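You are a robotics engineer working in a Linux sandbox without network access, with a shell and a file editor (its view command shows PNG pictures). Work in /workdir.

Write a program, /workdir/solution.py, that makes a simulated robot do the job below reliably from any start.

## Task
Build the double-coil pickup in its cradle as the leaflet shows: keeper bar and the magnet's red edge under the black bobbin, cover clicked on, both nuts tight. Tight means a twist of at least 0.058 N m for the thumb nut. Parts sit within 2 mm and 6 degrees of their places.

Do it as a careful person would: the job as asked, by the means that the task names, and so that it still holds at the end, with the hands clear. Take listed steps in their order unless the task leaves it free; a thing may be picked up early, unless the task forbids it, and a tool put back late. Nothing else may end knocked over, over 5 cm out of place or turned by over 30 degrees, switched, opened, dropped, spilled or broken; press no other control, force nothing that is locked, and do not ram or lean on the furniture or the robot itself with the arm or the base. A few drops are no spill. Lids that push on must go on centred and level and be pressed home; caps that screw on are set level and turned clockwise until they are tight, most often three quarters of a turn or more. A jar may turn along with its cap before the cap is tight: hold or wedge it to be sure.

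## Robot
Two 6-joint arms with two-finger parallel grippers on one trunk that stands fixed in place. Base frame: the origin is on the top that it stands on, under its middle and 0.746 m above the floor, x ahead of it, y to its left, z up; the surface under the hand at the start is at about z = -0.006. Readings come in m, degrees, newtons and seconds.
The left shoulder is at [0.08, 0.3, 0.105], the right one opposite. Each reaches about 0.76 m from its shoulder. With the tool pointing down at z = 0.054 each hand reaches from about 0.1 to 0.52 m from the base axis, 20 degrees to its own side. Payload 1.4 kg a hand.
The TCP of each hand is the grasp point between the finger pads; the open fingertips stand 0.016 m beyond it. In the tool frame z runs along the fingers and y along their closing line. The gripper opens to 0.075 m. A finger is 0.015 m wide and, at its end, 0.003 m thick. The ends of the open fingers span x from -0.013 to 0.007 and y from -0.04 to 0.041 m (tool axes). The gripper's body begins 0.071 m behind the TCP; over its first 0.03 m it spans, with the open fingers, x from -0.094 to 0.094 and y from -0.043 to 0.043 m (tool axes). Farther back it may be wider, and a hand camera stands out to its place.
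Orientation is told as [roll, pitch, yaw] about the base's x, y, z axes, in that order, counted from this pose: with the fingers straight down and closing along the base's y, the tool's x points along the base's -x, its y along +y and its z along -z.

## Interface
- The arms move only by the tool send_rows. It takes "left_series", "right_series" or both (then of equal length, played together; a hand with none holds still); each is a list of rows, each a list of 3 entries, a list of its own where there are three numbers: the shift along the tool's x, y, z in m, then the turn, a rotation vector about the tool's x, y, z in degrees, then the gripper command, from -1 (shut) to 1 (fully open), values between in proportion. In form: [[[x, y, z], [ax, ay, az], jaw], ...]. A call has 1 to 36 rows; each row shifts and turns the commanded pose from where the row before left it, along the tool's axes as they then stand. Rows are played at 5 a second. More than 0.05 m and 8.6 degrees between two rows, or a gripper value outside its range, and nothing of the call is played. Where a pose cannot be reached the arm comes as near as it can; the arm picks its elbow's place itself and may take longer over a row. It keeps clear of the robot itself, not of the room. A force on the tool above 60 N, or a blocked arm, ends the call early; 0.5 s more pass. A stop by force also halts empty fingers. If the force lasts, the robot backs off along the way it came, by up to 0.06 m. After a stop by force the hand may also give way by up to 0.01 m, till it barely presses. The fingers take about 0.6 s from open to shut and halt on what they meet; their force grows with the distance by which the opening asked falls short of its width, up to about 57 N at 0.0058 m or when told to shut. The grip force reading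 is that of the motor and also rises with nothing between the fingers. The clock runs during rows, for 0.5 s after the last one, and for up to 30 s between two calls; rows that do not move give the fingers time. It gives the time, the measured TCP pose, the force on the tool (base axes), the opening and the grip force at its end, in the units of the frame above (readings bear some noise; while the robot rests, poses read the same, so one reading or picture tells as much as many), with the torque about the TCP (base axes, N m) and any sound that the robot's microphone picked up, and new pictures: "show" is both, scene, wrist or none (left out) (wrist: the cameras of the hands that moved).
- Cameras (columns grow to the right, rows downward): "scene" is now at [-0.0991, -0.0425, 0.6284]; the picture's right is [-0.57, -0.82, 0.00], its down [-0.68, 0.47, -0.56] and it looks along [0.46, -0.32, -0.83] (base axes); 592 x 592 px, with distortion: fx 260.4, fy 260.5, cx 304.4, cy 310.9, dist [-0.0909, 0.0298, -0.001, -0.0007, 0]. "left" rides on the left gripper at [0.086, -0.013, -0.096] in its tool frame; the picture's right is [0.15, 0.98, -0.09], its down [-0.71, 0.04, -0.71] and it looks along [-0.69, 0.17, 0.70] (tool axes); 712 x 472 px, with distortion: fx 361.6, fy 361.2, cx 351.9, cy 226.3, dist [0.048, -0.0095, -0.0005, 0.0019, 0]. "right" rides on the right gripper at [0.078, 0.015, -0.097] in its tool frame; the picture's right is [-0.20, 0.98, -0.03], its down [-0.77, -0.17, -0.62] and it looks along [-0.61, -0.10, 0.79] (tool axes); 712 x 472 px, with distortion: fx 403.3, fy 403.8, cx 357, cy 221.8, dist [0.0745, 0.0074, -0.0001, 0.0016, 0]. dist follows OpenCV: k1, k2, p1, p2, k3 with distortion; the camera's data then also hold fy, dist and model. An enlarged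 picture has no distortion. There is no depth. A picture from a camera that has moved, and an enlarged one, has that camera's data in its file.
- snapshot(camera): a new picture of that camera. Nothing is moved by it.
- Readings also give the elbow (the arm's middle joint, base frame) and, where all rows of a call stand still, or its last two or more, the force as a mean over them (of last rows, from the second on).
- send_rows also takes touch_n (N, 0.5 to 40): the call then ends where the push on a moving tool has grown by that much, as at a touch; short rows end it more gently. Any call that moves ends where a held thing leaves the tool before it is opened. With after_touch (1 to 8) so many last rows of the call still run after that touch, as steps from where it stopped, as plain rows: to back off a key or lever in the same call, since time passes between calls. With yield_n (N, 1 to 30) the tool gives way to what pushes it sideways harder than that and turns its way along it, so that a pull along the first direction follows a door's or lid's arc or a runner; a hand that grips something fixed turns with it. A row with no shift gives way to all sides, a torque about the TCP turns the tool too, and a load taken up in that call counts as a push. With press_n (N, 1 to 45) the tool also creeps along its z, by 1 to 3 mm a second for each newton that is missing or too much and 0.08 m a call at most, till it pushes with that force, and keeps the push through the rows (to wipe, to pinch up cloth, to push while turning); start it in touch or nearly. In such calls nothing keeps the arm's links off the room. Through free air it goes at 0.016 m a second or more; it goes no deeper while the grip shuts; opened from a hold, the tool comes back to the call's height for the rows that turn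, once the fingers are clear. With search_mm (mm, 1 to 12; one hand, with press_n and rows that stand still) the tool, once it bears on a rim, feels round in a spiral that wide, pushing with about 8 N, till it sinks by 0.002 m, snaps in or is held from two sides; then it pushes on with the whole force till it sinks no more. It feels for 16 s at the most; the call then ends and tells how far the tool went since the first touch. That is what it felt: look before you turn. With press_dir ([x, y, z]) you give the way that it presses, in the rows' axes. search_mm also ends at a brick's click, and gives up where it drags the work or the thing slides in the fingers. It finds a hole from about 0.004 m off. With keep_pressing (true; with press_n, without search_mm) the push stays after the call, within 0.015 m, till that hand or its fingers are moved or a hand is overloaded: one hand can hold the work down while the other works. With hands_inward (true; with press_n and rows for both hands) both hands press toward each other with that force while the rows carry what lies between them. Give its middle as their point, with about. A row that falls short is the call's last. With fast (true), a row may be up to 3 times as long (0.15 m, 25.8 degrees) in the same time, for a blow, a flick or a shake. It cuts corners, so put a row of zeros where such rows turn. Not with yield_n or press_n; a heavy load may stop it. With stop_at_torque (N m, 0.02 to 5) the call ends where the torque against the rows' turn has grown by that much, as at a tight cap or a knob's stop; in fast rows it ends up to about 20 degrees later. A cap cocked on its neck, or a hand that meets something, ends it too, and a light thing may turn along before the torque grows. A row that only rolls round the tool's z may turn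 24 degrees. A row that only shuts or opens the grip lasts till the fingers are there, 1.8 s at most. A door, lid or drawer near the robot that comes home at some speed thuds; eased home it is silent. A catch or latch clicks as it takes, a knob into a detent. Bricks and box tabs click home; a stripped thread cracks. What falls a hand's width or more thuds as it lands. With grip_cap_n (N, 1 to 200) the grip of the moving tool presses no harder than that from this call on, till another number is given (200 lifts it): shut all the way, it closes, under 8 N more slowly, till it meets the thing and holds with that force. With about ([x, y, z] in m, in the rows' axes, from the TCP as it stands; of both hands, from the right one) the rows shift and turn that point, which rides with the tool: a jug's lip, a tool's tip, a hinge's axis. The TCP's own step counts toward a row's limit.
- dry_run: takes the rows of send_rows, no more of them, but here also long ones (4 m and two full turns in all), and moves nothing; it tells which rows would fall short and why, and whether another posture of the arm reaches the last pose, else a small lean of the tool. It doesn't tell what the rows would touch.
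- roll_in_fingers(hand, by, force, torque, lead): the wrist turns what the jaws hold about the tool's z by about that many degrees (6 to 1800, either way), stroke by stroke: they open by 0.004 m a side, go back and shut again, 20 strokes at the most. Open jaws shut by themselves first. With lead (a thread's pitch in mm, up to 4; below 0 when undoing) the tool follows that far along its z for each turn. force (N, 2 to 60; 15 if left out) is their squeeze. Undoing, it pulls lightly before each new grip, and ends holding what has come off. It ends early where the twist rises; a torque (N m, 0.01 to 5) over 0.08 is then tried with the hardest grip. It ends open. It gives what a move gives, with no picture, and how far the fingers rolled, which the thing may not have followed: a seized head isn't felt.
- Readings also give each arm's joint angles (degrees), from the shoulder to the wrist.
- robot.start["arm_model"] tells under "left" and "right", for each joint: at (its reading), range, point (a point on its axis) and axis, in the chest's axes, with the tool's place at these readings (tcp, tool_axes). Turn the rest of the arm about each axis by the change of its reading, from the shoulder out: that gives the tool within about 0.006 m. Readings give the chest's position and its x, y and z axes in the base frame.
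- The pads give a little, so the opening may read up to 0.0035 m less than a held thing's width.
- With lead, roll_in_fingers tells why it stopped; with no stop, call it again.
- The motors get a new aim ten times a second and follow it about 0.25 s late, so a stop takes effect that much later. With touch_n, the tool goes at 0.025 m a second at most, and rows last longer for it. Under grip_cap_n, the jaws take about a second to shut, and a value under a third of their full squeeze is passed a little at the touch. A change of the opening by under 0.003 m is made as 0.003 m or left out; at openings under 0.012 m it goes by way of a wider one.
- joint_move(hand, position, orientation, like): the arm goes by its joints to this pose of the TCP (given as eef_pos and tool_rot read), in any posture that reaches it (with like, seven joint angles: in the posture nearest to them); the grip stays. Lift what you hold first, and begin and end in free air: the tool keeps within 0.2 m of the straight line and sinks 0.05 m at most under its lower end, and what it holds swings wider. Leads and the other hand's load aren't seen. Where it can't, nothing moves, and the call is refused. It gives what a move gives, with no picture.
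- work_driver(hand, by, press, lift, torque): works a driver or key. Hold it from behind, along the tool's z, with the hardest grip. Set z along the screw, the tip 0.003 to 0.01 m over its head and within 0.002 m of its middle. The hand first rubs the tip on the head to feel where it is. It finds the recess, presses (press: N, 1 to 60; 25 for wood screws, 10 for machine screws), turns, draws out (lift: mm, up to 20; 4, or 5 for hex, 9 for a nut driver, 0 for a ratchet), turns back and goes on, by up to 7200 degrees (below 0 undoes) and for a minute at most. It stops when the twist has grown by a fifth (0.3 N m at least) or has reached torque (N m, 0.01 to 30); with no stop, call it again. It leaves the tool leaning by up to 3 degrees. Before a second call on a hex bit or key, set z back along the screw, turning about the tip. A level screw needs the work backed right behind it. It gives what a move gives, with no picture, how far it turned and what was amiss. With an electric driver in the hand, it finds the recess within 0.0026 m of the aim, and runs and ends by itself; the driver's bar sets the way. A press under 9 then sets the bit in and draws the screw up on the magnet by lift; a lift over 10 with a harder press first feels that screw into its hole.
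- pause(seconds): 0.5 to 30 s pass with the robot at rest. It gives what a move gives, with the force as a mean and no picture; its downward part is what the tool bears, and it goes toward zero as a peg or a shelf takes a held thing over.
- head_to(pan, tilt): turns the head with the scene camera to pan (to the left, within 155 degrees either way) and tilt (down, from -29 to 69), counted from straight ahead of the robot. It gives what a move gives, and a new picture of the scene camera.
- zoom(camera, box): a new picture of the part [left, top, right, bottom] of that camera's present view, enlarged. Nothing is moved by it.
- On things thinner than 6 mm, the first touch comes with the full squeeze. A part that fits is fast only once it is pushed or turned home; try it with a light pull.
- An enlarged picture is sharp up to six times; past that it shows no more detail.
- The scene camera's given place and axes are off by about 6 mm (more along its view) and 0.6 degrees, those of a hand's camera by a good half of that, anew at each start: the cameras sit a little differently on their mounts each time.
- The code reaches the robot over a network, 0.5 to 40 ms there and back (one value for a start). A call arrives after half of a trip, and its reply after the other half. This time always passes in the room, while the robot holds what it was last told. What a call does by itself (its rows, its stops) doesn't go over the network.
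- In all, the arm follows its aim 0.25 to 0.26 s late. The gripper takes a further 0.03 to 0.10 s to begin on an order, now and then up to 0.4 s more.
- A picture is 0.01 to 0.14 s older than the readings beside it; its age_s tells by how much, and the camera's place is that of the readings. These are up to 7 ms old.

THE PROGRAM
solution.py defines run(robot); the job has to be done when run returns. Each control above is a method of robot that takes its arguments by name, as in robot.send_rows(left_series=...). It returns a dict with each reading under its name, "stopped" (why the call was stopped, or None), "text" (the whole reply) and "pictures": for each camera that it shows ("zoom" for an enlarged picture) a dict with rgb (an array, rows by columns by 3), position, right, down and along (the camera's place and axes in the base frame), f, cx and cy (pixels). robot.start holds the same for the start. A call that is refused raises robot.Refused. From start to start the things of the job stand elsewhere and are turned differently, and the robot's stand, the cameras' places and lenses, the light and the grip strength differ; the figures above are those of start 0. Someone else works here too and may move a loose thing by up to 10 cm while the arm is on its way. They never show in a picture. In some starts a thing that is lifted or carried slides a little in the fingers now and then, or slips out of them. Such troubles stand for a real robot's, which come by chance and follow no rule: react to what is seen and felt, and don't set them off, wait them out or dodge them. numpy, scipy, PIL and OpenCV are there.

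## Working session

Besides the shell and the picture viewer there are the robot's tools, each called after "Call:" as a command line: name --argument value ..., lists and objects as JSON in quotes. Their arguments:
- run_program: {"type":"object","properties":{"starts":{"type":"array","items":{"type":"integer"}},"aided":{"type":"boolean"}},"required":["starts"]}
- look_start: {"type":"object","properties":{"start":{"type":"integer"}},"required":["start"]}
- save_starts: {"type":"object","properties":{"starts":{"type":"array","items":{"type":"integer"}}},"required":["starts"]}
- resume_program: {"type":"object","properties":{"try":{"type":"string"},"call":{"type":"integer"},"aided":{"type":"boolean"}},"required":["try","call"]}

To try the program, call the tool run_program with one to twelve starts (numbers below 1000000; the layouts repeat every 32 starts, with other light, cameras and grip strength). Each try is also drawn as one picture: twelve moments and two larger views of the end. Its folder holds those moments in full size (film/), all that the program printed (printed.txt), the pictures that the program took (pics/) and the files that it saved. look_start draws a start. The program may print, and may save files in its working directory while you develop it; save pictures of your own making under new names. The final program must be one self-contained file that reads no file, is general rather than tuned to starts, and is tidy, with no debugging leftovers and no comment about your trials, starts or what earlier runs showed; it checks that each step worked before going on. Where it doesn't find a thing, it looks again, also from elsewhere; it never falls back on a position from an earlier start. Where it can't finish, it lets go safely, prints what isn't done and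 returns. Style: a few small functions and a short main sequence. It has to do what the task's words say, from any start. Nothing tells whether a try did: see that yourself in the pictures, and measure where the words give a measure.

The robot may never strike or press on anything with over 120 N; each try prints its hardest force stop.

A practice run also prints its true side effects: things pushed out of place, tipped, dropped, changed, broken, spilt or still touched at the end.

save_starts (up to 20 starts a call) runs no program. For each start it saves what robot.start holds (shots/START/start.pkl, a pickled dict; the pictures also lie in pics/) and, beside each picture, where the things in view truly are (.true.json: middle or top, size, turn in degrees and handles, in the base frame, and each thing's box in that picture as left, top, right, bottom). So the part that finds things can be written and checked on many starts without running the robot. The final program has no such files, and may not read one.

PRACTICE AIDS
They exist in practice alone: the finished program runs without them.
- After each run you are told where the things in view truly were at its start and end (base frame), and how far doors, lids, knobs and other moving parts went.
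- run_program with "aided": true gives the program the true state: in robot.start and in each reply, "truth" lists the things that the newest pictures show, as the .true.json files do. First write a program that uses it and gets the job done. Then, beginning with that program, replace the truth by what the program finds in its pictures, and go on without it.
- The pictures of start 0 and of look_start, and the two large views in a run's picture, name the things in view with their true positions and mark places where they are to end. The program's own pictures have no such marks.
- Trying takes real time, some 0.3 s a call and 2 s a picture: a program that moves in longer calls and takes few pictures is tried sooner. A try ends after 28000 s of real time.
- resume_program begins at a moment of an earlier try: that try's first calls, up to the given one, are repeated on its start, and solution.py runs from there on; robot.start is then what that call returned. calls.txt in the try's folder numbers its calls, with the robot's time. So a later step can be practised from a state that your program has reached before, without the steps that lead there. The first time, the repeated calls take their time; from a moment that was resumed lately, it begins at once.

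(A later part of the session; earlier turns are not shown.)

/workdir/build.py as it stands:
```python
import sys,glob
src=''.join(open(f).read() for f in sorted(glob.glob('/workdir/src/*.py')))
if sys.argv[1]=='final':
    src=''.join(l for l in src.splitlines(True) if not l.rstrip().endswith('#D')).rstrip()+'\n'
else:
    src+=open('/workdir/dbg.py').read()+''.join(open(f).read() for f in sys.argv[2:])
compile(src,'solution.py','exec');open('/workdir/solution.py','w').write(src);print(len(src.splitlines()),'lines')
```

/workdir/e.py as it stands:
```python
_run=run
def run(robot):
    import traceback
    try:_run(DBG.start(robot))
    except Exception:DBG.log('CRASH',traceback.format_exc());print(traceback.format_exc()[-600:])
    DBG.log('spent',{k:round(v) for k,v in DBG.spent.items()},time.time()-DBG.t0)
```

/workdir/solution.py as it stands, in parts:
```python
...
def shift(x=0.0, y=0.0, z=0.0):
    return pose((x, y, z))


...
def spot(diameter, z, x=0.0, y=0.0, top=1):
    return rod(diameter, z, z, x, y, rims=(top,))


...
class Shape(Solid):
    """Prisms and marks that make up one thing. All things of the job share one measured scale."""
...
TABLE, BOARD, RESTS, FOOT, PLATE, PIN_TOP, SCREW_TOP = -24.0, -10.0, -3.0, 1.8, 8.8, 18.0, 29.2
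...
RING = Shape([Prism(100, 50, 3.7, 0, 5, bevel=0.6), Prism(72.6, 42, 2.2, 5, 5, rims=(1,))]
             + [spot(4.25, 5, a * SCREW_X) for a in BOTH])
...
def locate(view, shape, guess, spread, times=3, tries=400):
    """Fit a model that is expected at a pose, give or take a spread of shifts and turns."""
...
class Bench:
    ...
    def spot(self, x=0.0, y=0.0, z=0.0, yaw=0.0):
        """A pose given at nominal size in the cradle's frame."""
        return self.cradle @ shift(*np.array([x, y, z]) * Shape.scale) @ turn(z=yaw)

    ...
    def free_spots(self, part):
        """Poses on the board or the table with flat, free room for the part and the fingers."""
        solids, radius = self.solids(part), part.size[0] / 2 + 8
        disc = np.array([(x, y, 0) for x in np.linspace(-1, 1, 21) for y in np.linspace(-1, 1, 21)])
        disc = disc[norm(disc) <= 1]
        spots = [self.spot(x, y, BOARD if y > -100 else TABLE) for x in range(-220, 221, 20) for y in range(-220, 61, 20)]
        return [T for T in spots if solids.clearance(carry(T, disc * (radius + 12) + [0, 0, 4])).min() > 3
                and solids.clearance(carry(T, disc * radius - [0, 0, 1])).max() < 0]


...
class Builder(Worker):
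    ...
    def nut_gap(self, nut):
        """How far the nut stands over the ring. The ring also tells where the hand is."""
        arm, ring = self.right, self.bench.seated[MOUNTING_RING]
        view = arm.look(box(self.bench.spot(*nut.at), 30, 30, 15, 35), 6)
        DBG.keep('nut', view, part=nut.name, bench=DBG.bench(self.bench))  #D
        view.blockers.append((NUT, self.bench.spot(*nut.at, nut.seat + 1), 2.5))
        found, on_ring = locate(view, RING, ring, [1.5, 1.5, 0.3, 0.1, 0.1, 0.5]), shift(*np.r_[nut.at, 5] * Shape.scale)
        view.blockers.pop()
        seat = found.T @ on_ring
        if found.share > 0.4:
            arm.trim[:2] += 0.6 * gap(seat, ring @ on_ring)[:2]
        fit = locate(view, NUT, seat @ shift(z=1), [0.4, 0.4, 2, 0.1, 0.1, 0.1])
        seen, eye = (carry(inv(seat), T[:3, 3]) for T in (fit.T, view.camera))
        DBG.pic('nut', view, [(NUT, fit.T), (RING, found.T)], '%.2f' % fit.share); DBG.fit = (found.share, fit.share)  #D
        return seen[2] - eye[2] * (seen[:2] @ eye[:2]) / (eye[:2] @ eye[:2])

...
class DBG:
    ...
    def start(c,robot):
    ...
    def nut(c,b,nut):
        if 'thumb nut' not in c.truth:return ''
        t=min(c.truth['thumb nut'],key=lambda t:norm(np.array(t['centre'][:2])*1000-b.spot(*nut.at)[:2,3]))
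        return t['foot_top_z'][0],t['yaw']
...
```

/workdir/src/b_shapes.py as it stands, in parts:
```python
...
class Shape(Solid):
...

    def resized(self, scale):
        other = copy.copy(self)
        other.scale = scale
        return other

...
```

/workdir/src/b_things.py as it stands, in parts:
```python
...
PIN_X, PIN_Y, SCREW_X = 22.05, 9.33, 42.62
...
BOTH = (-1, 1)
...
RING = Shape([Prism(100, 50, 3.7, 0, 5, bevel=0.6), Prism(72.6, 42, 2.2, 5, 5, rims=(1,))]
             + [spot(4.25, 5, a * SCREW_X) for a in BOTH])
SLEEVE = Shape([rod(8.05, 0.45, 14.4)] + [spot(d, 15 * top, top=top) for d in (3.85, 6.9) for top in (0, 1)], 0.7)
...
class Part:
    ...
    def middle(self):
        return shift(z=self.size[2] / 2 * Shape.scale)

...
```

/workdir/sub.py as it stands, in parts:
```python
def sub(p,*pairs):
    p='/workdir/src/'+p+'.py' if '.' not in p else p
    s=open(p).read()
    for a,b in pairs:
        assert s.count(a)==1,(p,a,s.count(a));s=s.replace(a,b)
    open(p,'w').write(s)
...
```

```bash
cd /workdir; for s in 190 142 85 92; do echo == $s; ./L $s "\] gap" 60 | awk '{printf "%s/%s%s ", $4,$5,$6} END {print ""}'; tail -1 runs/037_start$s/log.txt | cut -c1-200; done; grep -l -i crack runs/03*/log.txt; ls runs/037_start190; cat Q; nproc; free -g
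```

```text
== 190
3.22/(0.038,-92.0) 2.93/(0.038,67.0) 2.14/(0.038,-130.0) 1.85/(0.038,27.0) 1.52/(0.037,-169.0) 1.35/(0.037,-10.0) 1.02/(0.037,151.0) 0.84/(0.036,-48.0) 0.43/(0.036,113.0) 0.41/(0.036,-86.0) 0.4/(0.036,-147.0) 0.42/(0.036,-155.0) 0.38/(0.036,-158.0) 2.71/(0.038,15.0) 2.39/(0.038,170.0) 2.16/(0.038,-30.0) 1.87/(0.038,128.0) 1.58/(0.037,-75.0) 1.31/(0.037,82.0) 1.06/(0.037,-118.0) 0.8/(0.036,39.0) 0.53/(0.036,-160.0) 0.4/(0.036,-2.0) 0.31/(0.036,-48.0) 0.28/(0.036,-60.0) 0.28/(0.036,-70.0) 
[862 1504s] spent {'send_rows': 2160, 'head_to': 2, 'snapshot': 4, 'zoom': 152, 'joint_move': 1} 2533.08
== 142
3.88/(0.042,-58.0) 3.65/(0.041,101.0) 2.99/(0.041,-96.0) 2.72/(0.041,64.0) 2.45/(0.041,-136.0) 2.07/(0.04,23.0) 1.37/(0.04,-175.0) 1.03/(0.04,-16.0) 0.57/(0.04,144.0) 0.5/(0.039,-56.0) 0.38/(0.039,104.0) 0.05/(0.039,-94.0) -0.17/(0.039,-134.0) -0.07/(0.039,-164.0) -0.06/(0.039,-170.0) -0.17/(0.039,-171.0) 3.11/(0.042,45.0) 2.75/(0.041,-153.0) 2.47/(0.041,8.0) 2.27/(0.041,168.0) 2.01/(0.041,-35.0) 1.74/(0.04,127.0) 1.37/(0.04,-74.0) 1.09/(0.04,87.0) 0.88/(0.04,-115.0) 0.6/(0.039,45.0) 0.37/(0.039,-155.0) 0.15/(0.039,4.0) 0.17/(0.039,-60.0) 0.09/(0.039,-65.0) 0.04/(0.039,-66.0) 0.04/(0.039,-83.0) 
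[790 1410s] spent {'send_rows': 2039, 'head_to': 2, 'snapshot': 2, 'zoom': 120} 2405.34
== 85
3.12/(0.05,39.0) 2.7/(0.049,-160.0) 2.4/(0.049,1.0) 1.94/(0.049,159.0) 1.6/(0.048,-40.0) 1.28/(0.048,120.0) 1.15/(0.048,-80.0) 0.79/(0.047,80.0) 0.4/(0.047,-120.0) 0.29/(0.047,46.0) 0.26/(0.047,28.0) 0.3/(0.047,24.0) 0.26/(0.047,23.0) 2.66/(0.05,-163.0) 2.39/(0.049,-1.0) 2.11/(0.049,161.0) 1.77/(0.049,-38.0) 1.42/(0.048,122.0) 1.14/(0.048,-79.0) 0.85/(0.048,81.0) 0.57/(0.047,-120.0) 0.34/(0.047,40.0) 0.13/(0.047,-158.0) 0.11/(0.047,-178.0) 0.03/(0.047,153.0) 0.1/(0.047,152.0) 
[756 1288s] spent {'send_rows': 1827, 'head_to': 2, 'snapshot': 2, 'zoom': 102} 2125.94
== 92
4.44/(0.047,60.0) 4.04/(0.047,-140.0) 3.62/(0.047,20.0) 3.36/(0.046,179.0) 2.96/(0.046,-20.0) 2.72/(0.046,140.0) 2.48/(0.046,-60.0) 2.07/(0.045,103.0) 1.8/(0.045,-97.0) 1.43/(0.045,65.0) 1.18/(0.044,-135.0) 0.85/(0.044,28.0) 0.81/(0.044,-82.0) 0.8/(0.044,-92.0) 0.89/(0.044,-93.0) 0.93/(0.044,-94.0) 4.34/(0.047,-23.0) 4.08/(0.047,138.0) 3.65/(0.047,-61.0) 3.34/(0.046,96.0) 3.03/(0.046,-100.0) 2.76/(0.046,60.0) 2.5/(0.046,-137.0) 2.11/(0.045,23.0) 1.8/(0.045,-174.0) 1.54/(0.045,-14.0) 1.22/(0.044,150.0) 0.87/(0.044,-51.0) 0.85/(0.044,-178.0) 0.86/(0.044,174.0) 0.94/(0.044,172.0) 0.92/(0.044,171.0) 
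[746 1252s] spent {'send_rows': 1826, 'head_to': 2, 'snapshot': 1, 'zoom': 99} 2093.43
calls.txt
dbg
film
film.png
log.txt
moves.txt
pics
printed.txt
solution.py
#!/bin/bash
# Q starts : mishaps and pecks
for s in "$@"; do echo == $s; /workdir/S $s "SLID|laid|TROUBLE|TEXT|CRASH|Error|pressed" 130 | grep -vE "heard: snap|pressed 4.* True|laid \[[-0-9.]* [-0-9.]* -?[0-3][. ]" | sed 's/TEXT send_rows //; s/; the commanded.*//; s/stopped in row.*: the held/held/'; /workdir/L $s SUNK | awk '{for(i=1;i<=NF;i++) if($i=="pecks") printf "%s ", $(i+1)}'; echo -n " inspect: "; /workdir/L $s INSPECT | sed -E 's/.*INSPECT [a-z ]+ 0?([0-9.]+) 0?([0-9.]+).*/\2/' | tr '\n' ' '; echo; echo -n "hover: "; /workdir/L $s "\] hover" | sed -E 's/.*hover [a-z ]+ 0?([0-9.]+) .*/\1/' | tr '\n' ' '; echo; done
2
               total        used        free      shared  buff/cache   available
Mem:               3           0           3           0           0           3
Swap:              0           0           0
```

```bash
cd /workdir
python3 build.py final; python3 -m pyflakes solution.py 2>&1 | head; python3 -m pycodestyle --max-line-length=120 solution.py 2>&1 | head; awk 'length>120 {print FILENAME": "FNR": "length}' solution.py; ./P <<'E'
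import re
s=open('solution.py').read()
for m in re.finditer(r'\n{4,}|\n\n\n    |[^\n]\n\n?# -----|[^\n]\n\n?(def|class) ',s):print(s[:m.start()].count('\n')+1,repr(s[m.start()-20:m.end()+20]))
E
```

```text
1601 lines
python3.13: No module named pyflakes
python3.13: No module named pycodestyle
solution.py: 1043: 122
solution.py: 1554: 121
25 '--------------- poses\n\ndef pose(place=(0, 0, 0)'
88 '--------- edge models\n\nclass Prism:\n    """An upr'
302 '\n@dataclass(eq=False)\nclass Part:\n    name: str\n'
354 '------------ pictures\n\ndef sample(image, pixels'
471 'et(mean)\n\n\n@dataclass\nclass Fit:\n    """A pose, '
777 'fit.T) @ view.camera\n\n\n\n    def learn_errors'
807 'scale = x[:21], x[21]\n# -------------------------'
808 '----------- searching\n\ndef overhead(views, low,'
898 '--- what stands where\n\nclass Bench:\n    """The cr'
1048 '- ways to take a part\n\nclass Hold:\n    """One arm'
1150 'rn holds, None, None\n\n\n\n\n# ------------------'
1155 '------- getting about\n\nclass Worker:\n    """Moves'
1399 '------------ building\n\nclass Builder(Worker):\n   '
```

```bash
cd /workdir; cat sub.py; ./P <<'E'
from sub import *
s=open('build.py').read()
s=s.replace("src=''.join(open(f).read() for f in sorted(glob.glob('/workdir/src/*.py')))","src='\\n\\n\\n'.join(open(f).read().strip('\\n') for f in sorted(glob.glob('/workdir/src/*.py')))+'\\n'")
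open('build.py','w').write(s)
sub('d_arm',("view.camera\n\n\n\n    def learn_errors","view.camera\n\n    def learn_errors"))
sub('f_bench',("""        spots = [self.spot(x, y, BOARD if y > -100 else TABLE) for x in range(-220, 221, 20) for y in range(-220, 61, 20)]
""","""        spots = [self.spot(x, y, BOARD if y > -100 else TABLE)
                 for x in range(-220, 221, 20) for y in range(-220, 61, 20)]
"""))
sub('h_build',("""        found, on_ring = locate(view, RING, ring, [1.5, 1.5, 0.3, 0.1, 0.1, 0.5]), shift(*np.r_[nut.at, 5] * Shape.scale)
        view.blockers.pop()
""","""        found = locate(view, RING, ring, [1.5, 1.5, 0.3, 0.1, 0.1, 0.5])
        view.blockers.pop()
        on_ring = shift(*np.r_[nut.at, 5] * Shape.scale)
"""))
E
python3 build.py final; cat > lint.py <<'E'
import ast,re,collections
s=open('/workdir/solution.py').read();t=ast.parse(s)
words=collections.Counter(re.findall(r'[A-Za-z_]\w*',s))
for n in ast.walk(t):
    if isinstance(n,(ast.FunctionDef,ast.ClassDef)) and words[n.name]<2:print('unused',n.name)
    if isinstance(n,ast.alias) and words[n.asname or n.name]<2:print('unused import',n.name)
    if isinstance(n,ast.Attribute) and words[n.attr]<2 and isinstance(n.ctx,ast.Store):print('attr',n.attr)
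    if isinstance(n,ast.FunctionDef):
        st={x.id for x in ast.walk(n) if isinstance(x,ast.Name) and isinstance(x.ctx,ast.Store)}|{a.arg for a in n.args.args}
        ld={x.id for x in ast.walk(n) if isinstance(x,ast.Name) and isinstance(x.ctx,ast.Load)}
        if st-ld-{'_','self'}:print(n.name,st-ld-{'_','self'})
for n in t.body:
    if isinstance(n,ast.Assign):
        for x in ast.walk(n.targets[0]):
            if isinstance(x,ast.Name) and words[x.id]<2:print('const',x.id)
print([ (n.name,n.end_lineno-n.lineno) for n in ast.walk(t) if isinstance(n,ast.FunctionDef) and n.end_lineno-n.lineno>24])
print([i+1 for i,l in enumerate(s.split('\n')) if len(l)>120], 'DBG' in s)
E
python3 lint.py
```

```text
def sub(p,*pairs):
    p='/workdir/src/'+p+'.py' if '.' not in p else p
    s=open(p).read()
    for a,b in pairs:
        assert s.count(a)==1,(p,a,s.count(a));s=s.replace(a,b)
    open(p,'w').write(s)
def swap(p,start,end,new):
    p='/workdir/src/'+p+'.py' if '.' not in p else p
    s=open(p).read();assert s.count(start)==1,(start,s.count(start));a=s.index(start);b=s.index(end,a+1) if end else len(s)
    open(p,'w').write(s[:a]+new+s[b:])
1601 lines
[('scan', 25), ('learn_errors', 26), ('get_ready', 26), ('pick', 29), ('insert', 26)]
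[] False
```

```bash
cd /workdir; python3 build.py dev e.py
```

```text
1698 lines
```

Call:
run_program --starts '[140,112,105,113]' --aided true

```text
start 140: the program ran to its end; ended at 1202 s after 685 calls; force stops 0; side effects: none; picture: runs/038_start140/film.png
truly, at the start (base frame, m): maple spacer middle [0.285, -0.217, 0.016], turned -101.0 degrees; steel keeper bar middle [0.232, -0.219, 0.016], turned -82.0 degrees; bar magnet middle [0.342, -0.214, 0.016], turned -100.0 degrees; black bobbin middle [0.512, -0.101, -0.001], turned -167.0 degrees; cream bobbin middle [0.29, -0.074, 0.013], turned 1.0 degrees; mounting ring middle [0.264, -0.487, 0.017], turned -91.0 degrees; height sleeve middle [0.249, -0.584, 0.021], turned -87.0 degrees; height sleeve middle [0.292, -0.582, 0.021], turned -87.0 degrees; pickup cover middle [0.194, -0.513, 0.009], turned 91.0 degrees; thumb nut middle [0.335, -0.579, 0.019], turned -71.0 degrees; thumb nut middle [0.379, -0.577, 0.019], turned 163.0 degrees; control plate leaflet middle [0.521, 0.259, 0.124], turned -87.0 degrees; alloy jig middle [0.268, 0.245, 0.016], turned -87.0 degrees; control plate work board middle [0.268, 0.245, 0.007], turned -87.0 degrees; brass control plate middle [0.306, 0.441, 0.015], turned -87.0 degrees; folded red t-shirt middle [0.19, -0.815, 0.023], turned -86.0 degrees
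truly, at the end (base frame, m): black bobbin middle [0.309, -0.335, 0.034], turned -88.0 degrees; cream bobbin middle [0.29, -0.336, 0.034], turned 92.0 degrees; mounting ring middle [0.299, -0.336, 0.036], turned 92.0 degrees; pickup cover middle [0.299, -0.335, 0.034], turned -87.0 degrees; thumb nut middle [0.297, -0.293, 0.043], turned 132.0 degrees; thumb nut middle [0.301, -0.377, 0.043], turned 60.0 degrees; green tone pot middle [0.209, 0.379, 0.029], turned -87.0 degrees; blue volume pot middle [0.206, 0.43, 0.029], turned -87.0 degrees; brass control plate middle [0.306, 0.441, 0.015], turned -87.0 degrees; alloy jig middle [0.268, 0.245, 0.016], turned -87.0 degrees; control plate work board middle [0.268, 0.245, 0.007], turned -87.0 degrees; control plate leaflet middle [0.521, 0.259, 0.124], turned -87.0 degrees; large ring nut middle [0.232, 0.107, 0.017], turned -87.0 degrees; black dome knob middle [0.316, 0.083, 0.022], turned -87.0 degrees; small black ring nut middle [0.235, 0.057, 0.017], turned -87.0 degrees; cream dome knob middle [0.319, 0.028, 0.022], turned -87.0 degrees

start 112: the program ran to its end; ended at 1030 s after 648 calls; force stops 0; side effects: none; picture: runs/038_start112/film.png
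truly, at the start (base frame, m): maple spacer middle [0.224, -0.041, 0.023], turned -107.0 degrees; steel keeper bar middle [0.287, -0.049, 0.023], turned -89.0 degrees; bar magnet middle [0.343, -0.058, 0.023], turned -86.0 degrees; black bobbin middle [0.221, 0.044, 0.019], turned -170.0 degrees; cream bobbin middle [0.378, 0.092, 0.019], turned 173.0 degrees; mounting ring middle [0.211, -0.332, 0.023], turned 112.0 degrees; height sleeve middle [0.177, -0.438, 0.029], turned -97.0 degrees; height sleeve middle [0.224, -0.443, 0.029], turned -97.0 degrees; pickup cover middle [0.139, -0.126, 0.015], turned 131.0 degrees; thumb nut middle [0.271, -0.449, 0.026], turned -12.0 degrees; thumb nut middle [0.318, -0.454, 0.026], turned -25.0 degrees; black dome knob middle [0.364, 0.231, 0.027], turned -97.0 degrees; folded red t-shirt middle [0.088, -0.635, 0.028], turned -95.0 degrees; folded red t-shirt middle [0.106, -0.632, 0.007], turned -98.0 degrees; large ring nut middle [0.287, 0.269, 0.021], turned -97.0 degrees; alloy jig middle [0.344, 0.396, 0.021], turned -97.0 degrees
truly, at the end (base frame, m): black bobbin middle [0.286, -0.191, 0.043], turned -97.0 degrees; cream bobbin middle [0.267, -0.189, 0.043], turned -97.0 degrees; mounting ring middle [0.305, 0.045, 0.016], turned -127.0 degrees; height sleeve middle [0.282, -0.145, 0.034], turned -126.0 degrees; pickup cover middle [0.277, -0.19, 0.042], turned 84.0 degrees; thumb nut middle [0.271, -0.449, 0.026], turned -12.0 degrees; thumb nut middle [0.318, -0.454, 0.026], turned -25.0 degrees; alloy jig middle [0.344, 0.396, 0.021], turned -97.0 degrees; control plate work board middle [0.344, 0.396, 0.012], turned -97.0 degrees; large ring nut middle [0.287, 0.269, 0.021], turned -97.0 degrees; small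 black ring nut middle [0.281, 0.22, 0.021], turned -97.0 degrees; black dome knob middle [0.364, 0.231, 0.027], turned -97.0 degrees; small silver ring nut middle [0.275, 0.171, 0.021], turned -97.0 degrees; cream dome knob middle [0.357, 0.178, 0.027], turned -97.0 degrees; folded red t-shirt middle [0.088, -0.635, 0.028], turned -95.0 degrees; folded red t-shirt middle [0.106, -0.632, 0.007], turned -98.0 degrees
Stopped: the work is not where it was. Not done: fit the mounting ring, fit the left nut, fit the right nut, tighten the right nut, tighten the left nut

start 105: the program ran to its end; ended at 1262 s after 754 calls; force stops 0; side effects: none; picture: runs/038_start105/film.png
truly, at the start (base frame, m): maple spacer middle [0.221, -0.193, 0.02], turned 83.0 degrees; steel keeper bar middle [0.278, -0.201, 0.02], turned 89.0 degrees; bar magnet middle [0.331, -0.213, 0.02], turned -114.0 degrees; black bobbin middle [0.223, -0.086, 0.017], turned 76.0 degrees; cream bobbin middle [0.342, -0.052, 0.017], turned 81.0 degrees; mounting ring middle [0.191, -0.471, 0.021], turned -114.0 degrees; height sleeve middle [0.155, -0.565, 0.026], turned -99.0 degrees; pickup cover middle [0.377, -0.361, 0.013], turned -99.0 degrees; thumb nut middle [0.245, -0.579, 0.023], turned -145.0 degrees; thumb nut middle [0.289, -0.586, 0.023], turned -116.0 degrees; alloy jig middle [0.355, 0.25, 0.021], turned -99.0 degrees; control plate work board middle [0.355, 0.25, 0.011], turned -99.0 degrees; green tone pot middle [0.323, 0.405, 0.034], turned -99.0 degrees; pickup base plate middle [0.261, -0.332, 0.036], turned -99.0 degrees; humbucker work board middle [0.261, -0.332, 0.012], turned -99.0 degrees; brass control plate middle [0.44, 0.448, 0.02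], turned -99.0 degrees
truly, at the end (base frame, m): black bobbin middle [0.27, -0.333, 0.039], turned 81.0 degrees; cream bobbin middle [0.251, -0.33, 0.039], turned 81.0 degrees; mounting ring middle [0.261, -0.332, 0.041], turned 81.0 degrees; pickup cover middle [0.261, -0.332, 0.038], turned 81.0 degrees; thumb nut middle [0.268, -0.288, 0.048], turned -119.0 degrees; thumb nut middle [0.254, -0.375, 0.048], turned -8.0 degrees; green tone pot middle [0.323, 0.405, 0.034], turned -99.0 degrees; blue volume pot middle [0.332, 0.459, 0.034], turned -99.0 degrees; toggle switch middle [0.344, 0.512, 0.039], turned -99.0 degrees; alloy jig middle [0.355, 0.25, 0.021], turned -99.0 degrees; control plate work board middle [0.355, 0.25, 0.011], turned -99.0 degrees; brass control plate middle [0.44, 0.448, 0.02], turned -99.0 degrees; folded red t-shirt middle [0.053, -0.769, 0.026], turned -98.0 degrees; large ring nut middle [0.285, 0.113, 0.022], turned -99.0 degrees; folded red t-shirt middle [0.071, -0.766, 0.005], turned -101.0 degrees; small black ring nut middle [0.276, 0.059, 0.022], turned -99.0 degrees

start 113: the program ran to its end; ended at 1494 s after 807 calls; force stops 0; side effects: none; picture: runs/038_start113/film.png
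truly, at the start (base frame, m): maple spacer middle [0.196, -0.245, 0.024], turned 65.0 degrees; steel keeper bar middle [0.252, -0.262, 0.024], turned 83.0 degrees; bar magnet middle [0.312, -0.27, 0.024], turned -111.0 degrees; black bobbin middle [0.239, -0.158, 0.021], turned 90.0 degrees; cream bobbin middle [0.336, -0.142, 0.021], turned 73.0 degrees; mounting ring middle [0.166, -0.531, 0.025], turned 67.0 degrees; pickup cover middle [0.065, -0.535, 0.016], turned 153.0 degrees; brass control plate middle [0.42, 0.376, 0.022], turned -100.0 degrees; alloy jig middle [0.336, 0.187, 0.024], turned -100.0 degrees; control plate work board middle [0.336, 0.187, 0.014], turned -100.0 degrees; double-coil pickup leaflet middle [0.507, -0.471, 0.143], turned -106.0 degrees; humbucker work board middle [0.234, -0.394, 0.016], turned -100.0 degrees; control plate leaflet middle [0.585, 0.144, 0.143], turned -100.0 degrees; cream dome knob middle [0.336, -0.044, 0.03], turned -100.0 degrees; large ring nut middle [0.267, 0.056, 0.024], turned -100.0 degrees; black dome knob middle [0.346, 0.012, 0.03], turned -100.0 degrees
truly, at the end (base frame, m): black bobbin middle [0.243, -0.395, 0.044], turned -101.0 degrees; cream bobbin middle [0.224, -0.391, 0.044], turned -101.0 degrees; mounting ring middle [0.234, -0.393, 0.045], turned 79.0 degrees; pickup cover middle [0.234, -0.393, 0.043], turned 79.0 degrees; thumb nut middle [0.242, -0.349, 0.053], turned 169.0 degrees; thumb nut middle [0.226, -0.438, 0.053], turned 119.0 degrees; blue volume pot middle [0.316, 0.388, 0.037], turned -100.0 degrees; green tone pot middle [0.307, 0.337, 0.037], turned -100.0 degrees; toggle switch middle [0.328, 0.439, 0.041], turned -100.0 degrees; brass control plate middle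 [0.42, 0.376, 0.022], turned -100.0 degrees; alloy jig middle [0.336, 0.187, 0.024], turned -100.0 degrees; control plate work board middle [0.336, 0.187, 0.014], turned -100.0 degrees; folded red t-shirt middle [0.02, -0.827, 0.029], turned -99.0 degrees; folded red t-shirt middle [0.038, -0.825, 0.009], turned -101.0 degrees; large ring nut middle [0.267, 0.056, 0.024], turned -100.0 degrees; black dome knob middle [0.346, 0.012, 0.03], turned -100.0 degrees
```

```bash
cd /workdir; ./Q 140 112 105 113; grep -n "PLAN right sleeve" runs/038_start112/log.txt; sed -n '/PLAN right sleeve/,$p' runs/038_start112/log.txt | cut -c1-190 | head -70
```

```text
== 140
132 SLID 0.72 0.85 [-1.93 0.09 0.63 0.01 -1.26 0.38]
154 pressed 9.65 False
587 held thing left the tool
671 held thing left the tool
2 2 2 2 2 2 2 2 2 2 2  inspect: .83 .96 .67 .82 .79 .72 .71 .69 .8 .66 .77 .74 .65 .68 .79 
hover: .69 .68 .85 .79 .79 .81 .58 .83 .87 .84 .81 .8 
== 112
129 SLID 0.72 0.86 [-1.17 0.04 0.19 0.04 -1.58 0.08]
307 SLID 0.57 0.81 [-1 -0.01 2.04 0.04 0.78 -0]
346 SLID 0.58 0.79 [-0.87 0 1.55 0.04 0.69 0]
377 TROUBLE the work is not where it was
412 TROUBLE the work is not where it was
447 TROUBLE the work is not where it was
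481 TROUBLE the work is not where it was
518 TROUBLE the work is not where it was
553 TROUBLE the work is not where it was
589 TROUBLE the work is not where it was
624 TROUBLE the work is not where it was
2 2 3 2 2 2 2 2  inspect: .88 .95 .97 .89 .9 .8 .81 .84 .71 
hover: .78 .76 .98 .9 .82 .93 .75 .84 .83 .95 .92 .92 .94 .92 .92 .92 .9 
== 105
299 laid [0.2 0.2 5.4 -0.1 0 -0] 2.37
475 SLID 0.64 0.76 [0.44 -0.43 -6.37 -0.02 -2.07 0.54]
2 2 5 2 1 3 2 2 1 2 2  inspect: .86 .94 .96 .9 .82 .81 .78 .8 .75 .77 .8 .73 .71 .78 
hover: .76 .81 .94 .87 .85 .81 .94 .92 .84 .86 .86 .85 
== 113
141 SLID 0.7 0.88 [-1.64 0.07 0.38 0.02 -1.35 0.25]
164 pressed 8.18 False
182 held thing left the tool
182 TROUBLE held thing left the tool
252 SLID 0.71 0.85 [0.03 -0.08 -1.24 -0.08 -1.19 0.32]
590 SLID 0.51 0.86 [1.05 -0.13 2.71 0.04 0.15 0.01]
2 1 2 2 1 2 2 2 3 2 2  inspect: .93 .96 .82 .92 .75 .83 .75 .74 .86 .73 .71 .82 .69 .53 .76 
hover: .86 .74 .93 .92 .75 .92 .83 .62 .88 .9 .86 .88 .89 
165:[322 539s] PLAN right sleeve 44 right [  0.   0.   8.   0.   0. 120.] spare 10 lean 0.02 None
[322 539s] PLAN right sleeve 44 right [  0.   0.   8.   0.   0. 120.] spare 10 lean 0.02 None
[325 546s] hover right sleeve 0.83 [ 1.5 -1.   3.1 -0.3 -0.   0.2] tilt 0.3
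[327 548s] measure right sleeve 0.68 [ 0.68 -1.65  2.36  0.05 -0.08  0.04] z -0.81
[338 565s] ground -1.94 1.48
[340 567s] measure right sleeve 0.68 [ 0.57 -1.66  0.95  0.07 -0.1   0.02] z -2.12
[342 570s] settle 0 [-0.17  0.21 -0.1 ]
[343 572s] gripped 7.4 8.6 [ 0.17 -0.3   0.1   0.06  0.07 -0.01] -0.62
[346 577s] SLID 0.58 0.79 [-0.87 -0.    1.55  0.04  0.69  0.  ]
[346 577s] watch 0.58 0.79 held [-0.  0.  0.  0.] 0.76 trim [-1.   0.3 -0.6] off [ 1.  -2.2 43.3 -0.6 -0.3 -0.1] F 0.48
[351 586s] settle 5 [0.14 0.24 0.15]
[352 586s] watch 0.87 0.9 held [-0.  0.  0. -0.] 0.78 trim [-0.9  0.3 -0.7] off [ 0.2  0.2 32.9  0.2 -0.1 -0.4] F -0.66
[352 586s] settle 0 [0.01 0.26 0.2 ]
[357 592s] watch 0.9 0.92 held [-0.  -0.   0.  -0.1] 0.76 trim [-1.3  0.6 -0.7] off [-0.4  0.1 28.9  0.2  0.1  0.2] F -0.36
[360 598s] SUNK right sleeve pecks 2 [ 0.7 -0.4 23.   0.1 -0.1 -0. ] -1.36
[364 601s] INSPECT right sleeve 0.77 0.71 123 [ 0.  -0.6  1.6  0.7 -0.4  0. ] [41. 56. 23.]
[364 601s] PLAN mounting ring 0 right [ 0.  0. -2.  0.  0.  0.] spare 10 lean 0.3 None
[367 608s] hover mounting ring 0.95 [ 0.7 -1.3  1.9 -0.6 -0.4 -0.1] tilt 0.45
[369 610s] measure mounting ring 0.84 [ 0.24  0.11  0.06  0.   -0.1  -0.05] z -1.2
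[373 616s] settle 0 [-0.46  0.04  0.35]
[374 618s] gripped 53.0 53.72 [ 0.32  0.67 -0.34  0.02  0.01 -0.02] 0.58
[377 626s] TROUBLE the work is not where it was
[379 634s] TEXT snapshot taken
[387 634s] board now 0.64 [ 0.07  0.02  0.    0.    0.   -0.  ]
[395 653s] laid [-0.6  0.7  2.3  0.3 -0.1  0.1] 3.05
[397 655s] PLAN mounting ring 0 right [0. 0. 0. 0. 0. 0.] spare 10 lean 0.0 None
[400 660s] hover mounting ring 0.92 [-0.3  0.4  0.  -0.   0.2  0.1] tilt 0.19
[402 662s] measure mounting ring 0.88 [ 0.13 -0.06 -0.16  0.06 -0.03  0.03] z -10.12
[408 671s] settle 0 [-0.22 -0.33  0.01]
[409 673s] gripped 53.0 53.72 [ 0.48  0.22  0.09  0.13 -0.14  0.02] 0.44
[412 678s] TROUBLE the work is not where it was
[414 686s] TEXT snapshot taken
[422 686s] board now 0.64 [ 0.07  0.02  0.    0.    0.   -0.  ]
[432 708s] laid [-0.7 -0.1 -0.3  0.3 -0.   0.1] -1.12
[434 710s] PLAN mounting ring 0 right [0. 0. 0. 0. 0. 0.] spare 10 lean 0.0 None
[437 715s] hover mounting ring 0.92 [-1.2  0.2  0.1 -0.   0.2  0. ] tilt 0.22
[439 717s] measure mounting ring 0.88 [ 0.41 -0.42 -0.    0.04 -0.05 -0.05] z -9.9
[443 723s] settle 0 [-0.31 -0.84  0.17]
[444 725s] gripped 53.0 53.72 [ 0.77  0.05 -0.17  0.13 -0.04  0.  ] 0.7
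[447 730s] TROUBLE the work is not where it was
[449 738s] TEXT snapshot taken
[457 738s] board now 0.64 [-0.04 -0.01  0.    0.    0.   -0.  ]
[467 760s] laid [-0.3  0.5  0.1  0.3 -0.   0.2] 1.5
[469 762s] PLAN mounting ring 0 right [0. 0. 0. 0. 0. 0.] spare 10 lean 0.0 None
[472 767s] hover mounting ring 0.94 [-0.7  0.   0.  -0.   0.2  0.2] tilt 0.21
[474 769s] measure mounting ring 0.87 [ 0.17  0.15  0.04  0.04 -0.03 -0.  ] z -9.94
[477 773s] settle 0 [-0.46  0.41  0.21]
[478 775s] gripped 53.0 53.72 [ 0.32 -0.45  1.38 -0.06 -0.05 -0.01] 0.35
[481 780s] TROUBLE the work is not where it was
[483 788s] TEXT snapshot taken
[491 788s] board now 0.64 [ 0.06  0.02  0.    0.    0.   -0.  ]
[501 810s] laid [-0.1  0.2 -1.4  0.4 -0.1 -0. ] 1.41
[503 812s] PLAN mounting ring 0 right [0. 0. 0. 0. 0. 0.] spare 10 lean 0.0 None
[506 817s] hover mounting ring 0.92 [-0.1  0.8  0.3 -0.1  0.2 -0.2] tilt 0.2
[508 819s] measure mounting ring 0.89 [ 0.08 -0.06 -0.18  0.06 -0.04  0.08] z -9.91
[511 824s] settle 0 [0.47 0.08 0.07]
[512 825s] gripped 52.6 53.72 [ 1.08  0.1   1.66  0.04 -0.34 -0.03] 0.6
[515 830s] gripped 53.0 53.72 [ 0.66  0.44 -0.25  0.15 -0.24 -0.03] -0.5
[518 835s] TROUBLE the work is not where it was
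[520 841s] TEXT snapshot taken
[528 841s] board now 0.65 [ 0.07  0.01  0.    0.    0.   -0.  ]
[538 863s] laid [-0.4  0.2  0.   0.3  0.1 -0. ] 0.5
[540 866s] PLAN mounting ring 0 right [0. 0. 0. 0. 0. 0.] spare 10 lean 0.0 None
[543 870s] hover mounting ring 0.92 [-1.3  0.3  0.1 -0.   0.2 -0. ] tilt 0.21
[545 873s] measure mounting ring 0.89 [ 0.58 -0.95  0.17  0.06 -0.04 -0.08] z -9.74
[549 879s] settle 0 [-0.2  -0.8   0.23]
[550 880s] gripped 53.0 53.72 [ 0.45  0.18 -0.23  0.01 -0.14  0.07] -0.47
[553 886s] TROUBLE the work is not where it was
[555 893s] TEXT snapshot taken
[563 893s] board now 0.64 [ 0.06  0.01  0.    0.    0.   -0.  ]
[573 915s] laid [-0.4  0.1  0.2  0.3 -0.   0.1] 0.73
```

```bash
cd /workdir; cat mont.py; ls runs/038_start112/dbg | sed -n '/0364/,/0481/p' | tr '\n' ' '; ./M 112 372 378
```

```text
import sys
from PIL import Image
def mont(files,out,cols=3,scale=1):
    ims=[Image.open(f).convert('RGB') if isinstance(f,str) else Image.fromarray(f) for f in files]
    w=max(i.width for i in ims);h=max(i.height for i in ims)
    rows=(len(ims)+cols-1)//cols
    W=Image.new('RGB',(w*cols,h*rows))
    for i,m in enumerate(ims): W.paste(m,((i%cols)*w,(i//cols)*h))
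    if scale!=1: W=W.resize((int(W.width*scale),int(W.height*scale)),Image.LANCZOS)
    W.save(out)
if __name__=='__main__':
    mont(sys.argv[4:],sys.argv[1],int(sys.argv[2]),float(sys.argv[3]))
0364_inspect.jpg 0364_inspect.pkl 0364_work.jpg 0367_hover.jpg 0367_hover.pkl 0369_measure.jpg 0369_measure.pkl 0377_watch.pkl 0377_work.jpg 0400_hover.jpg 0400_hover.pkl 0402_measure.jpg 0402_measure.pkl 0412_watch.pkl 0412_work.jpg 0437_hover.jpg 0437_hover.pkl 0439_measure.jpg 0439_measure.pkl 0447_watch.pkl 0447_work.jpg 0472_hover.jpg 0472_hover.pkl 0474_measure.jpg 0474_measure.pkl 0481_watch.pkl 372 [204.1 -334.4 20.3 -0.1 -0.5 -68.4] lag [-0.3 0 0.7 0.1 -0.2 0.] F [-0.5 0.5 0.3] w 63.6 0.2
373 [204.4 -334.3 17.3 -0.3 -0.5 -68.5] lag [0.1 0 0.6 0 -0.2 -0.1] F [0.1 1.0 0.9] w 63.6 0.0
374 [204.6 -334.3 17.3 -0.3 -0.5 -68.4] lag [0.4 0 0.6 0 -0.2 0.] F [0.5 1.3 0.7] w 53.0 21.8
375 [266.6 -191.2 77.7 0.2 0.5 82.8] lag [-1.9 -0.7 -0.1 -0.1 0.4 -0.4] F [-0.8 -1.1 -0.6] w 53.0 21.5
376 [268.9 -189.6 58.3 0.1 -0.1 83.3] lag [-0.7 0.7 0.2 0.1 0.2 -0.1] F [0.9 0.3 0.1] w 53.0 21.5
378 [81.1 -529.5 130.2 -0.5 -0.2 -84.7] lag [1.4 0.1 0.1 -0.3 0 0.2] F [0.5 1.1 -0.1] w 53.0 21.8
```

```bash
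cd /workdir; ./P <<'E'
import cv2,numpy as np
d='runs/038_start112/dbg/'
ims=[cv2.imread(d+n) for n in ('0364_work.jpg','0377_work.jpg','0412_work.jpg','0447_work.jpg')]
cv2.imwrite('tmp/a.png',np.vstack([np.hstack(ims[:2]),np.hstack(ims[2:])]))
E
```

```text
(no output)
```

View /workdir/tmp/a.png

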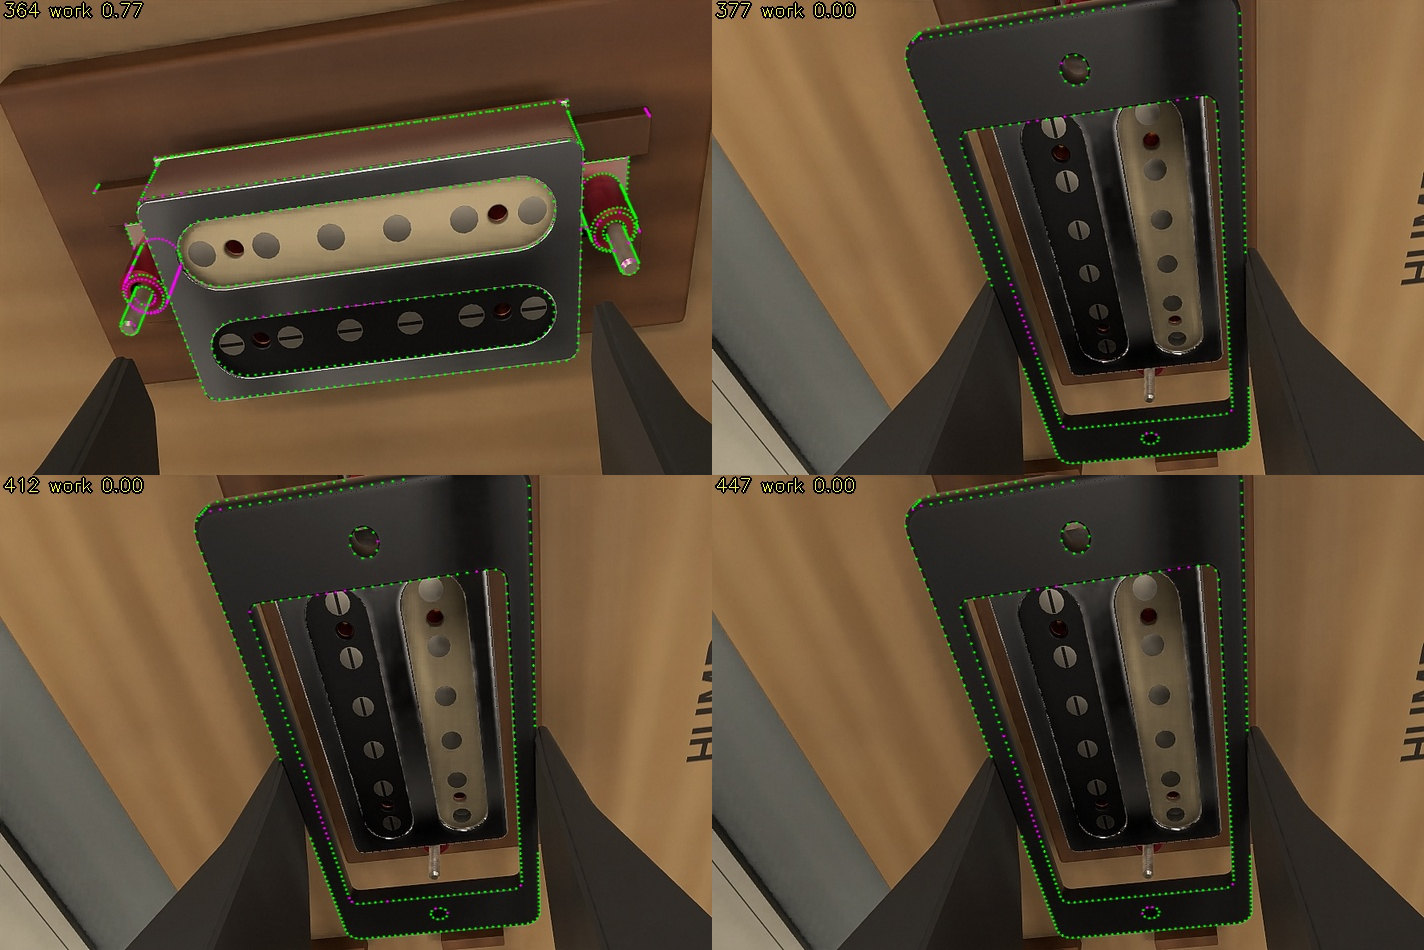

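```bash
cd /workdir; cat dev.py; ./P <<'E'
from sub import *
sub('b_shapes',("""    def resized(self, scale):""","""    def pierced(self, length, width):
        \"\"\"The same thing with an upright opening through its middle.\"\"\"
        cuts = [(a, 0, 0, -length / 2) for a in (-1, 1)] + [(0, a, 0, -width / 2) for a in (-1, 1)]
        self.bodies = [np.vstack([body, cut]) for body in self.bodies for cut in cuts]
        return self

    def resized(self, scale):"""))
sub('b_things',("+ [spot(4.25, 5, a * SCREW_X) for a in BOTH])","+ [spot(4.25, 5, a * SCREW_X) for a in BOTH]).pierced(72.6, 42)"))
E
```

```text
import glob,pickle,time,sys,json
for _f in sorted(glob.glob('/workdir/src/*.py')):
    exec(compile(open(_f).read(),_f,'exec'))
exec(open('/workdir/dbg.py').read())
from mont import mont
np.set_printoptions(suppress=True,linewidth=200,precision=2)
def draw(view,items,scale=1,crop=None):
    im=cv2.resize(view.rgb,None,fx=scale,fy=scale,interpolation=cv2.INTER_CUBIC)
    allp=[]
    for k,(shape,T) in enumerate(items):
        P,D=view.edges(shape,T)
        if not len(P): continue
        m=view.match(carry(T,P),D@T[:3,:3].T,0)
        px=(view.project(carry(T,P))+.5)*scale-.5;allp.append(px)
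        for p,g in zip(px,m):
            cv2.circle(im,(int(round(p[0]*16)),int(round(p[1]*16))),12,(0,255,0) if g>.15 else (255,0,255),-1,cv2.LINE_AA,4)
    if crop and allp:
        a=np.vstack(allp);c=((a.min(0)+a.max(0))/2).astype(int);w,h=crop
        x=int(np.clip(c[0]-w//2,0,max(0,im.shape[1]-w)));y=int(np.clip(c[1]-h//2,0,max(0,im.shape[0]-h)))
        im=im[y:y+h,x:x+w]
    return np.ascontiguousarray(im)
def label(im,t):
    im=np.ascontiguousarray(im);cv2.putText(im,t,(3,14),0,.5,(0,0,0),3);cv2.putText(im,t,(3,14),0,.5,(255,255,0),1);return im
def bundle(make,par,free,views,Ts,its=6,reach=3,verbose=True):
    """fit model parameters and one pose per view"""
    from scipy.spatial import cKDTree
    for it in range(its):
        sh=make(par);shs=[]
        for k in free:
            q=dict(par);q[k]+=0.002;shs.append(make(q))
        H=np.eye(len(free))*.3;g=np.zeros(len(free));keep=[];res=[]
        for i,v in enumerate(views):
            Ts[i]=T=refine(v,sh,Ts[i],[30]*6,reaches=(reach,)).T
            eye=carry(inv(T),v.camera[:3,3]);P,D=v.edges(sh,T)
            px,n=v.trace(carry(T,P),D@T[:3,:3].T)
            where,st=v.crossings(px,n,reach);tr=st/(st+3)/(1+(where/(.5*reach))**2)**2;pk=tr.argmax(1);r=where[np.arange(len(P)),pk];w=tr.max(1)
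            J=np.stack([np.sum((v.project(carry(T@offset(s),P))-px)*n,1)/.01 for s in np.eye(6)*.01],1)
            Jp=[]
            for s2 in shs:
                P2,_=s2.edges(eye);d,j=cKDTree(P2).query(P)
                Jp.append(np.clip(np.where(d<1,np.sum((v.project(carry(T,P2[j]))-px)*n,1)/.002,0),-30,30))
            Jp=np.array(Jp).T
            A=(J.T*w)@J+np.eye(6)*1e-3;B=(J.T*w)@Jp
            H+=(Jp.T*w)@Jp-B.T@np.linalg.solve(A,B);g+=(Jp.T*w)@r-B.T@np.linalg.solve(A,(J.T*w)@r)
            keep.append((A,B,(J.T*w)@r));res.append(np.mean(np.abs(r)<.7))
        dx=np.linalg.solve(H,g)
        for k,d in zip(free,dx):par[k]+=d
        for i,(A,B,b) in enumerate(keep):Ts[i]=Ts[i]@offset(np.linalg.solve(A,b-B@dx))
    if verbose: print({k:round(float(v),2) for k,v in par.items()},np.round(res,2))
    return par,Ts

def load(f):
    d=pickle.load(open(f,'rb'));C=d['camera'];Shape.scale=d['scale']
    v=View(dict(rgb=cv2.imdecode(d['png'],1),f=d['focal'][0],fy=d['focal'][1],cx=d['centre'][0],cy=d['centre'][1],right=C[:3,0],down=C[:3,1],along=C[:3,2],position=C[:3,3]/1000))
    v.blockers=[(globals()[s] if isinstance(s,str) else Fingers(s),T,m) for s,T,m in d['blockers'] if s is not None]
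    if 'bench' in d:d['bench']=unbench(d['bench'])
    if 'part' in d:d['part']=BY[d['part']]
    return v,d
def scene(s,tag='A'):
    r=[r for r in sorted(glob.glob(f'/workdir/runs/*_start{s}')) if glob.glob(r+f'/dbg/*_{tag}.pkl')][0]
    vs=[load(f) for f in sorted(glob.glob(r+f'/dbg/*_{tag}.pkl'))]
    truth={}
    for f in sorted(glob.glob(r+'/dbg/*_[AB].pkl')):
        for n,ts in pickle.load(open(f,'rb'))['truth'].items():
            for t in ts:
                if all(norm(np.subtract(t['centre'],u['centre']))>.005 for u in truth.setdefault(n,[])):truth[n].append(t)
    return overhead([v for v,d in vs],(-40,-730),(570,290)),truth
STARTS=[32,33,34,35,37,43,44,45,46,48,49,50,56,62]
def prepared(s):
    v,T=scene(s);C,Shape.scale=pickle.load(open('/workdir/tmp/cradles.pkl','rb'))[s];G,nb,k,lf=pickle.load(open('/workdir/tmp/room.pkl','rb'))[s]
    class R:start=pickle.load(open('/workdir/shots/0/start.pkl','rb'))
    a=Arm(R,'right');a.angles=pickle.load(open(sorted(glob.glob(f'/workdir/runs/*_start{s}/dbg/*_A.pkl'))[0],'rb'))['angles']
    v.blockers=[(LEAFLET,lf,0),(LEAFLET,G@shift(-817,150),0),(ROBOT_FEET,np.eye(4),0),(a.bulk(),np.eye(4),0)]
    return v,T,C
NAMES={'keeper bar':'steel keeper bar','magnet':'bar magnet','cover':'pickup cover','left sleeve':'height sleeve','right sleeve':'height sleeve','left nut':'thumb nut','right nut':'thumb nut'}
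class R0:start=pickle.load(open('/workdir/shots/0/start.pkl','rb'))
def benched(s):
    v,T,C=prepared(s);old=Shape.scale;Shape.scale=T['humbucker work board'][0]['size'][0]/.56 if 'humbucker work board' in T else T['mounting ring'][0]['size'][0]*10;arm=v.blockers[-1];v.blockers=[]
    C0=shift(*C[:3,3])@turn(z=yaw_of(C));b=Bench(C0,180);eye=v.camera[:3,3]
    g=shift(*(C[:3,3]-eye)*(Shape.scale/old-1))@C
    fit=locate(v,WORK_BOARD,g,[2,2,2,.3,.3,.5]);v.move(C0@inv(fit.T));b.find_neighbours(v)
    v.blockers=[(x,P,-4) for x,P in b.neighbours if x in (LEAFLET,ROBOT_FEET)]
    return v,T,b
BY={p.name:p for p in PARTS}
def unbench(d):
    b=Bench(d['cradle'],d['facing']);b.loose={BY[n]:T for n,T in d['loose'].items()};b.seated={BY[n]:T for n,T in d['seated'].items()}
    b.neighbours=[(globals()[s] if isinstance(s,str) else NEXT_BOARD.resized(s),T) for s,T in d['neighbours']];return b
def rundir(s):return sorted(glob.glob(f'/workdir/runs/*_start{s}'))[-1]
BIN=BIN_AND_SHIRTS
```

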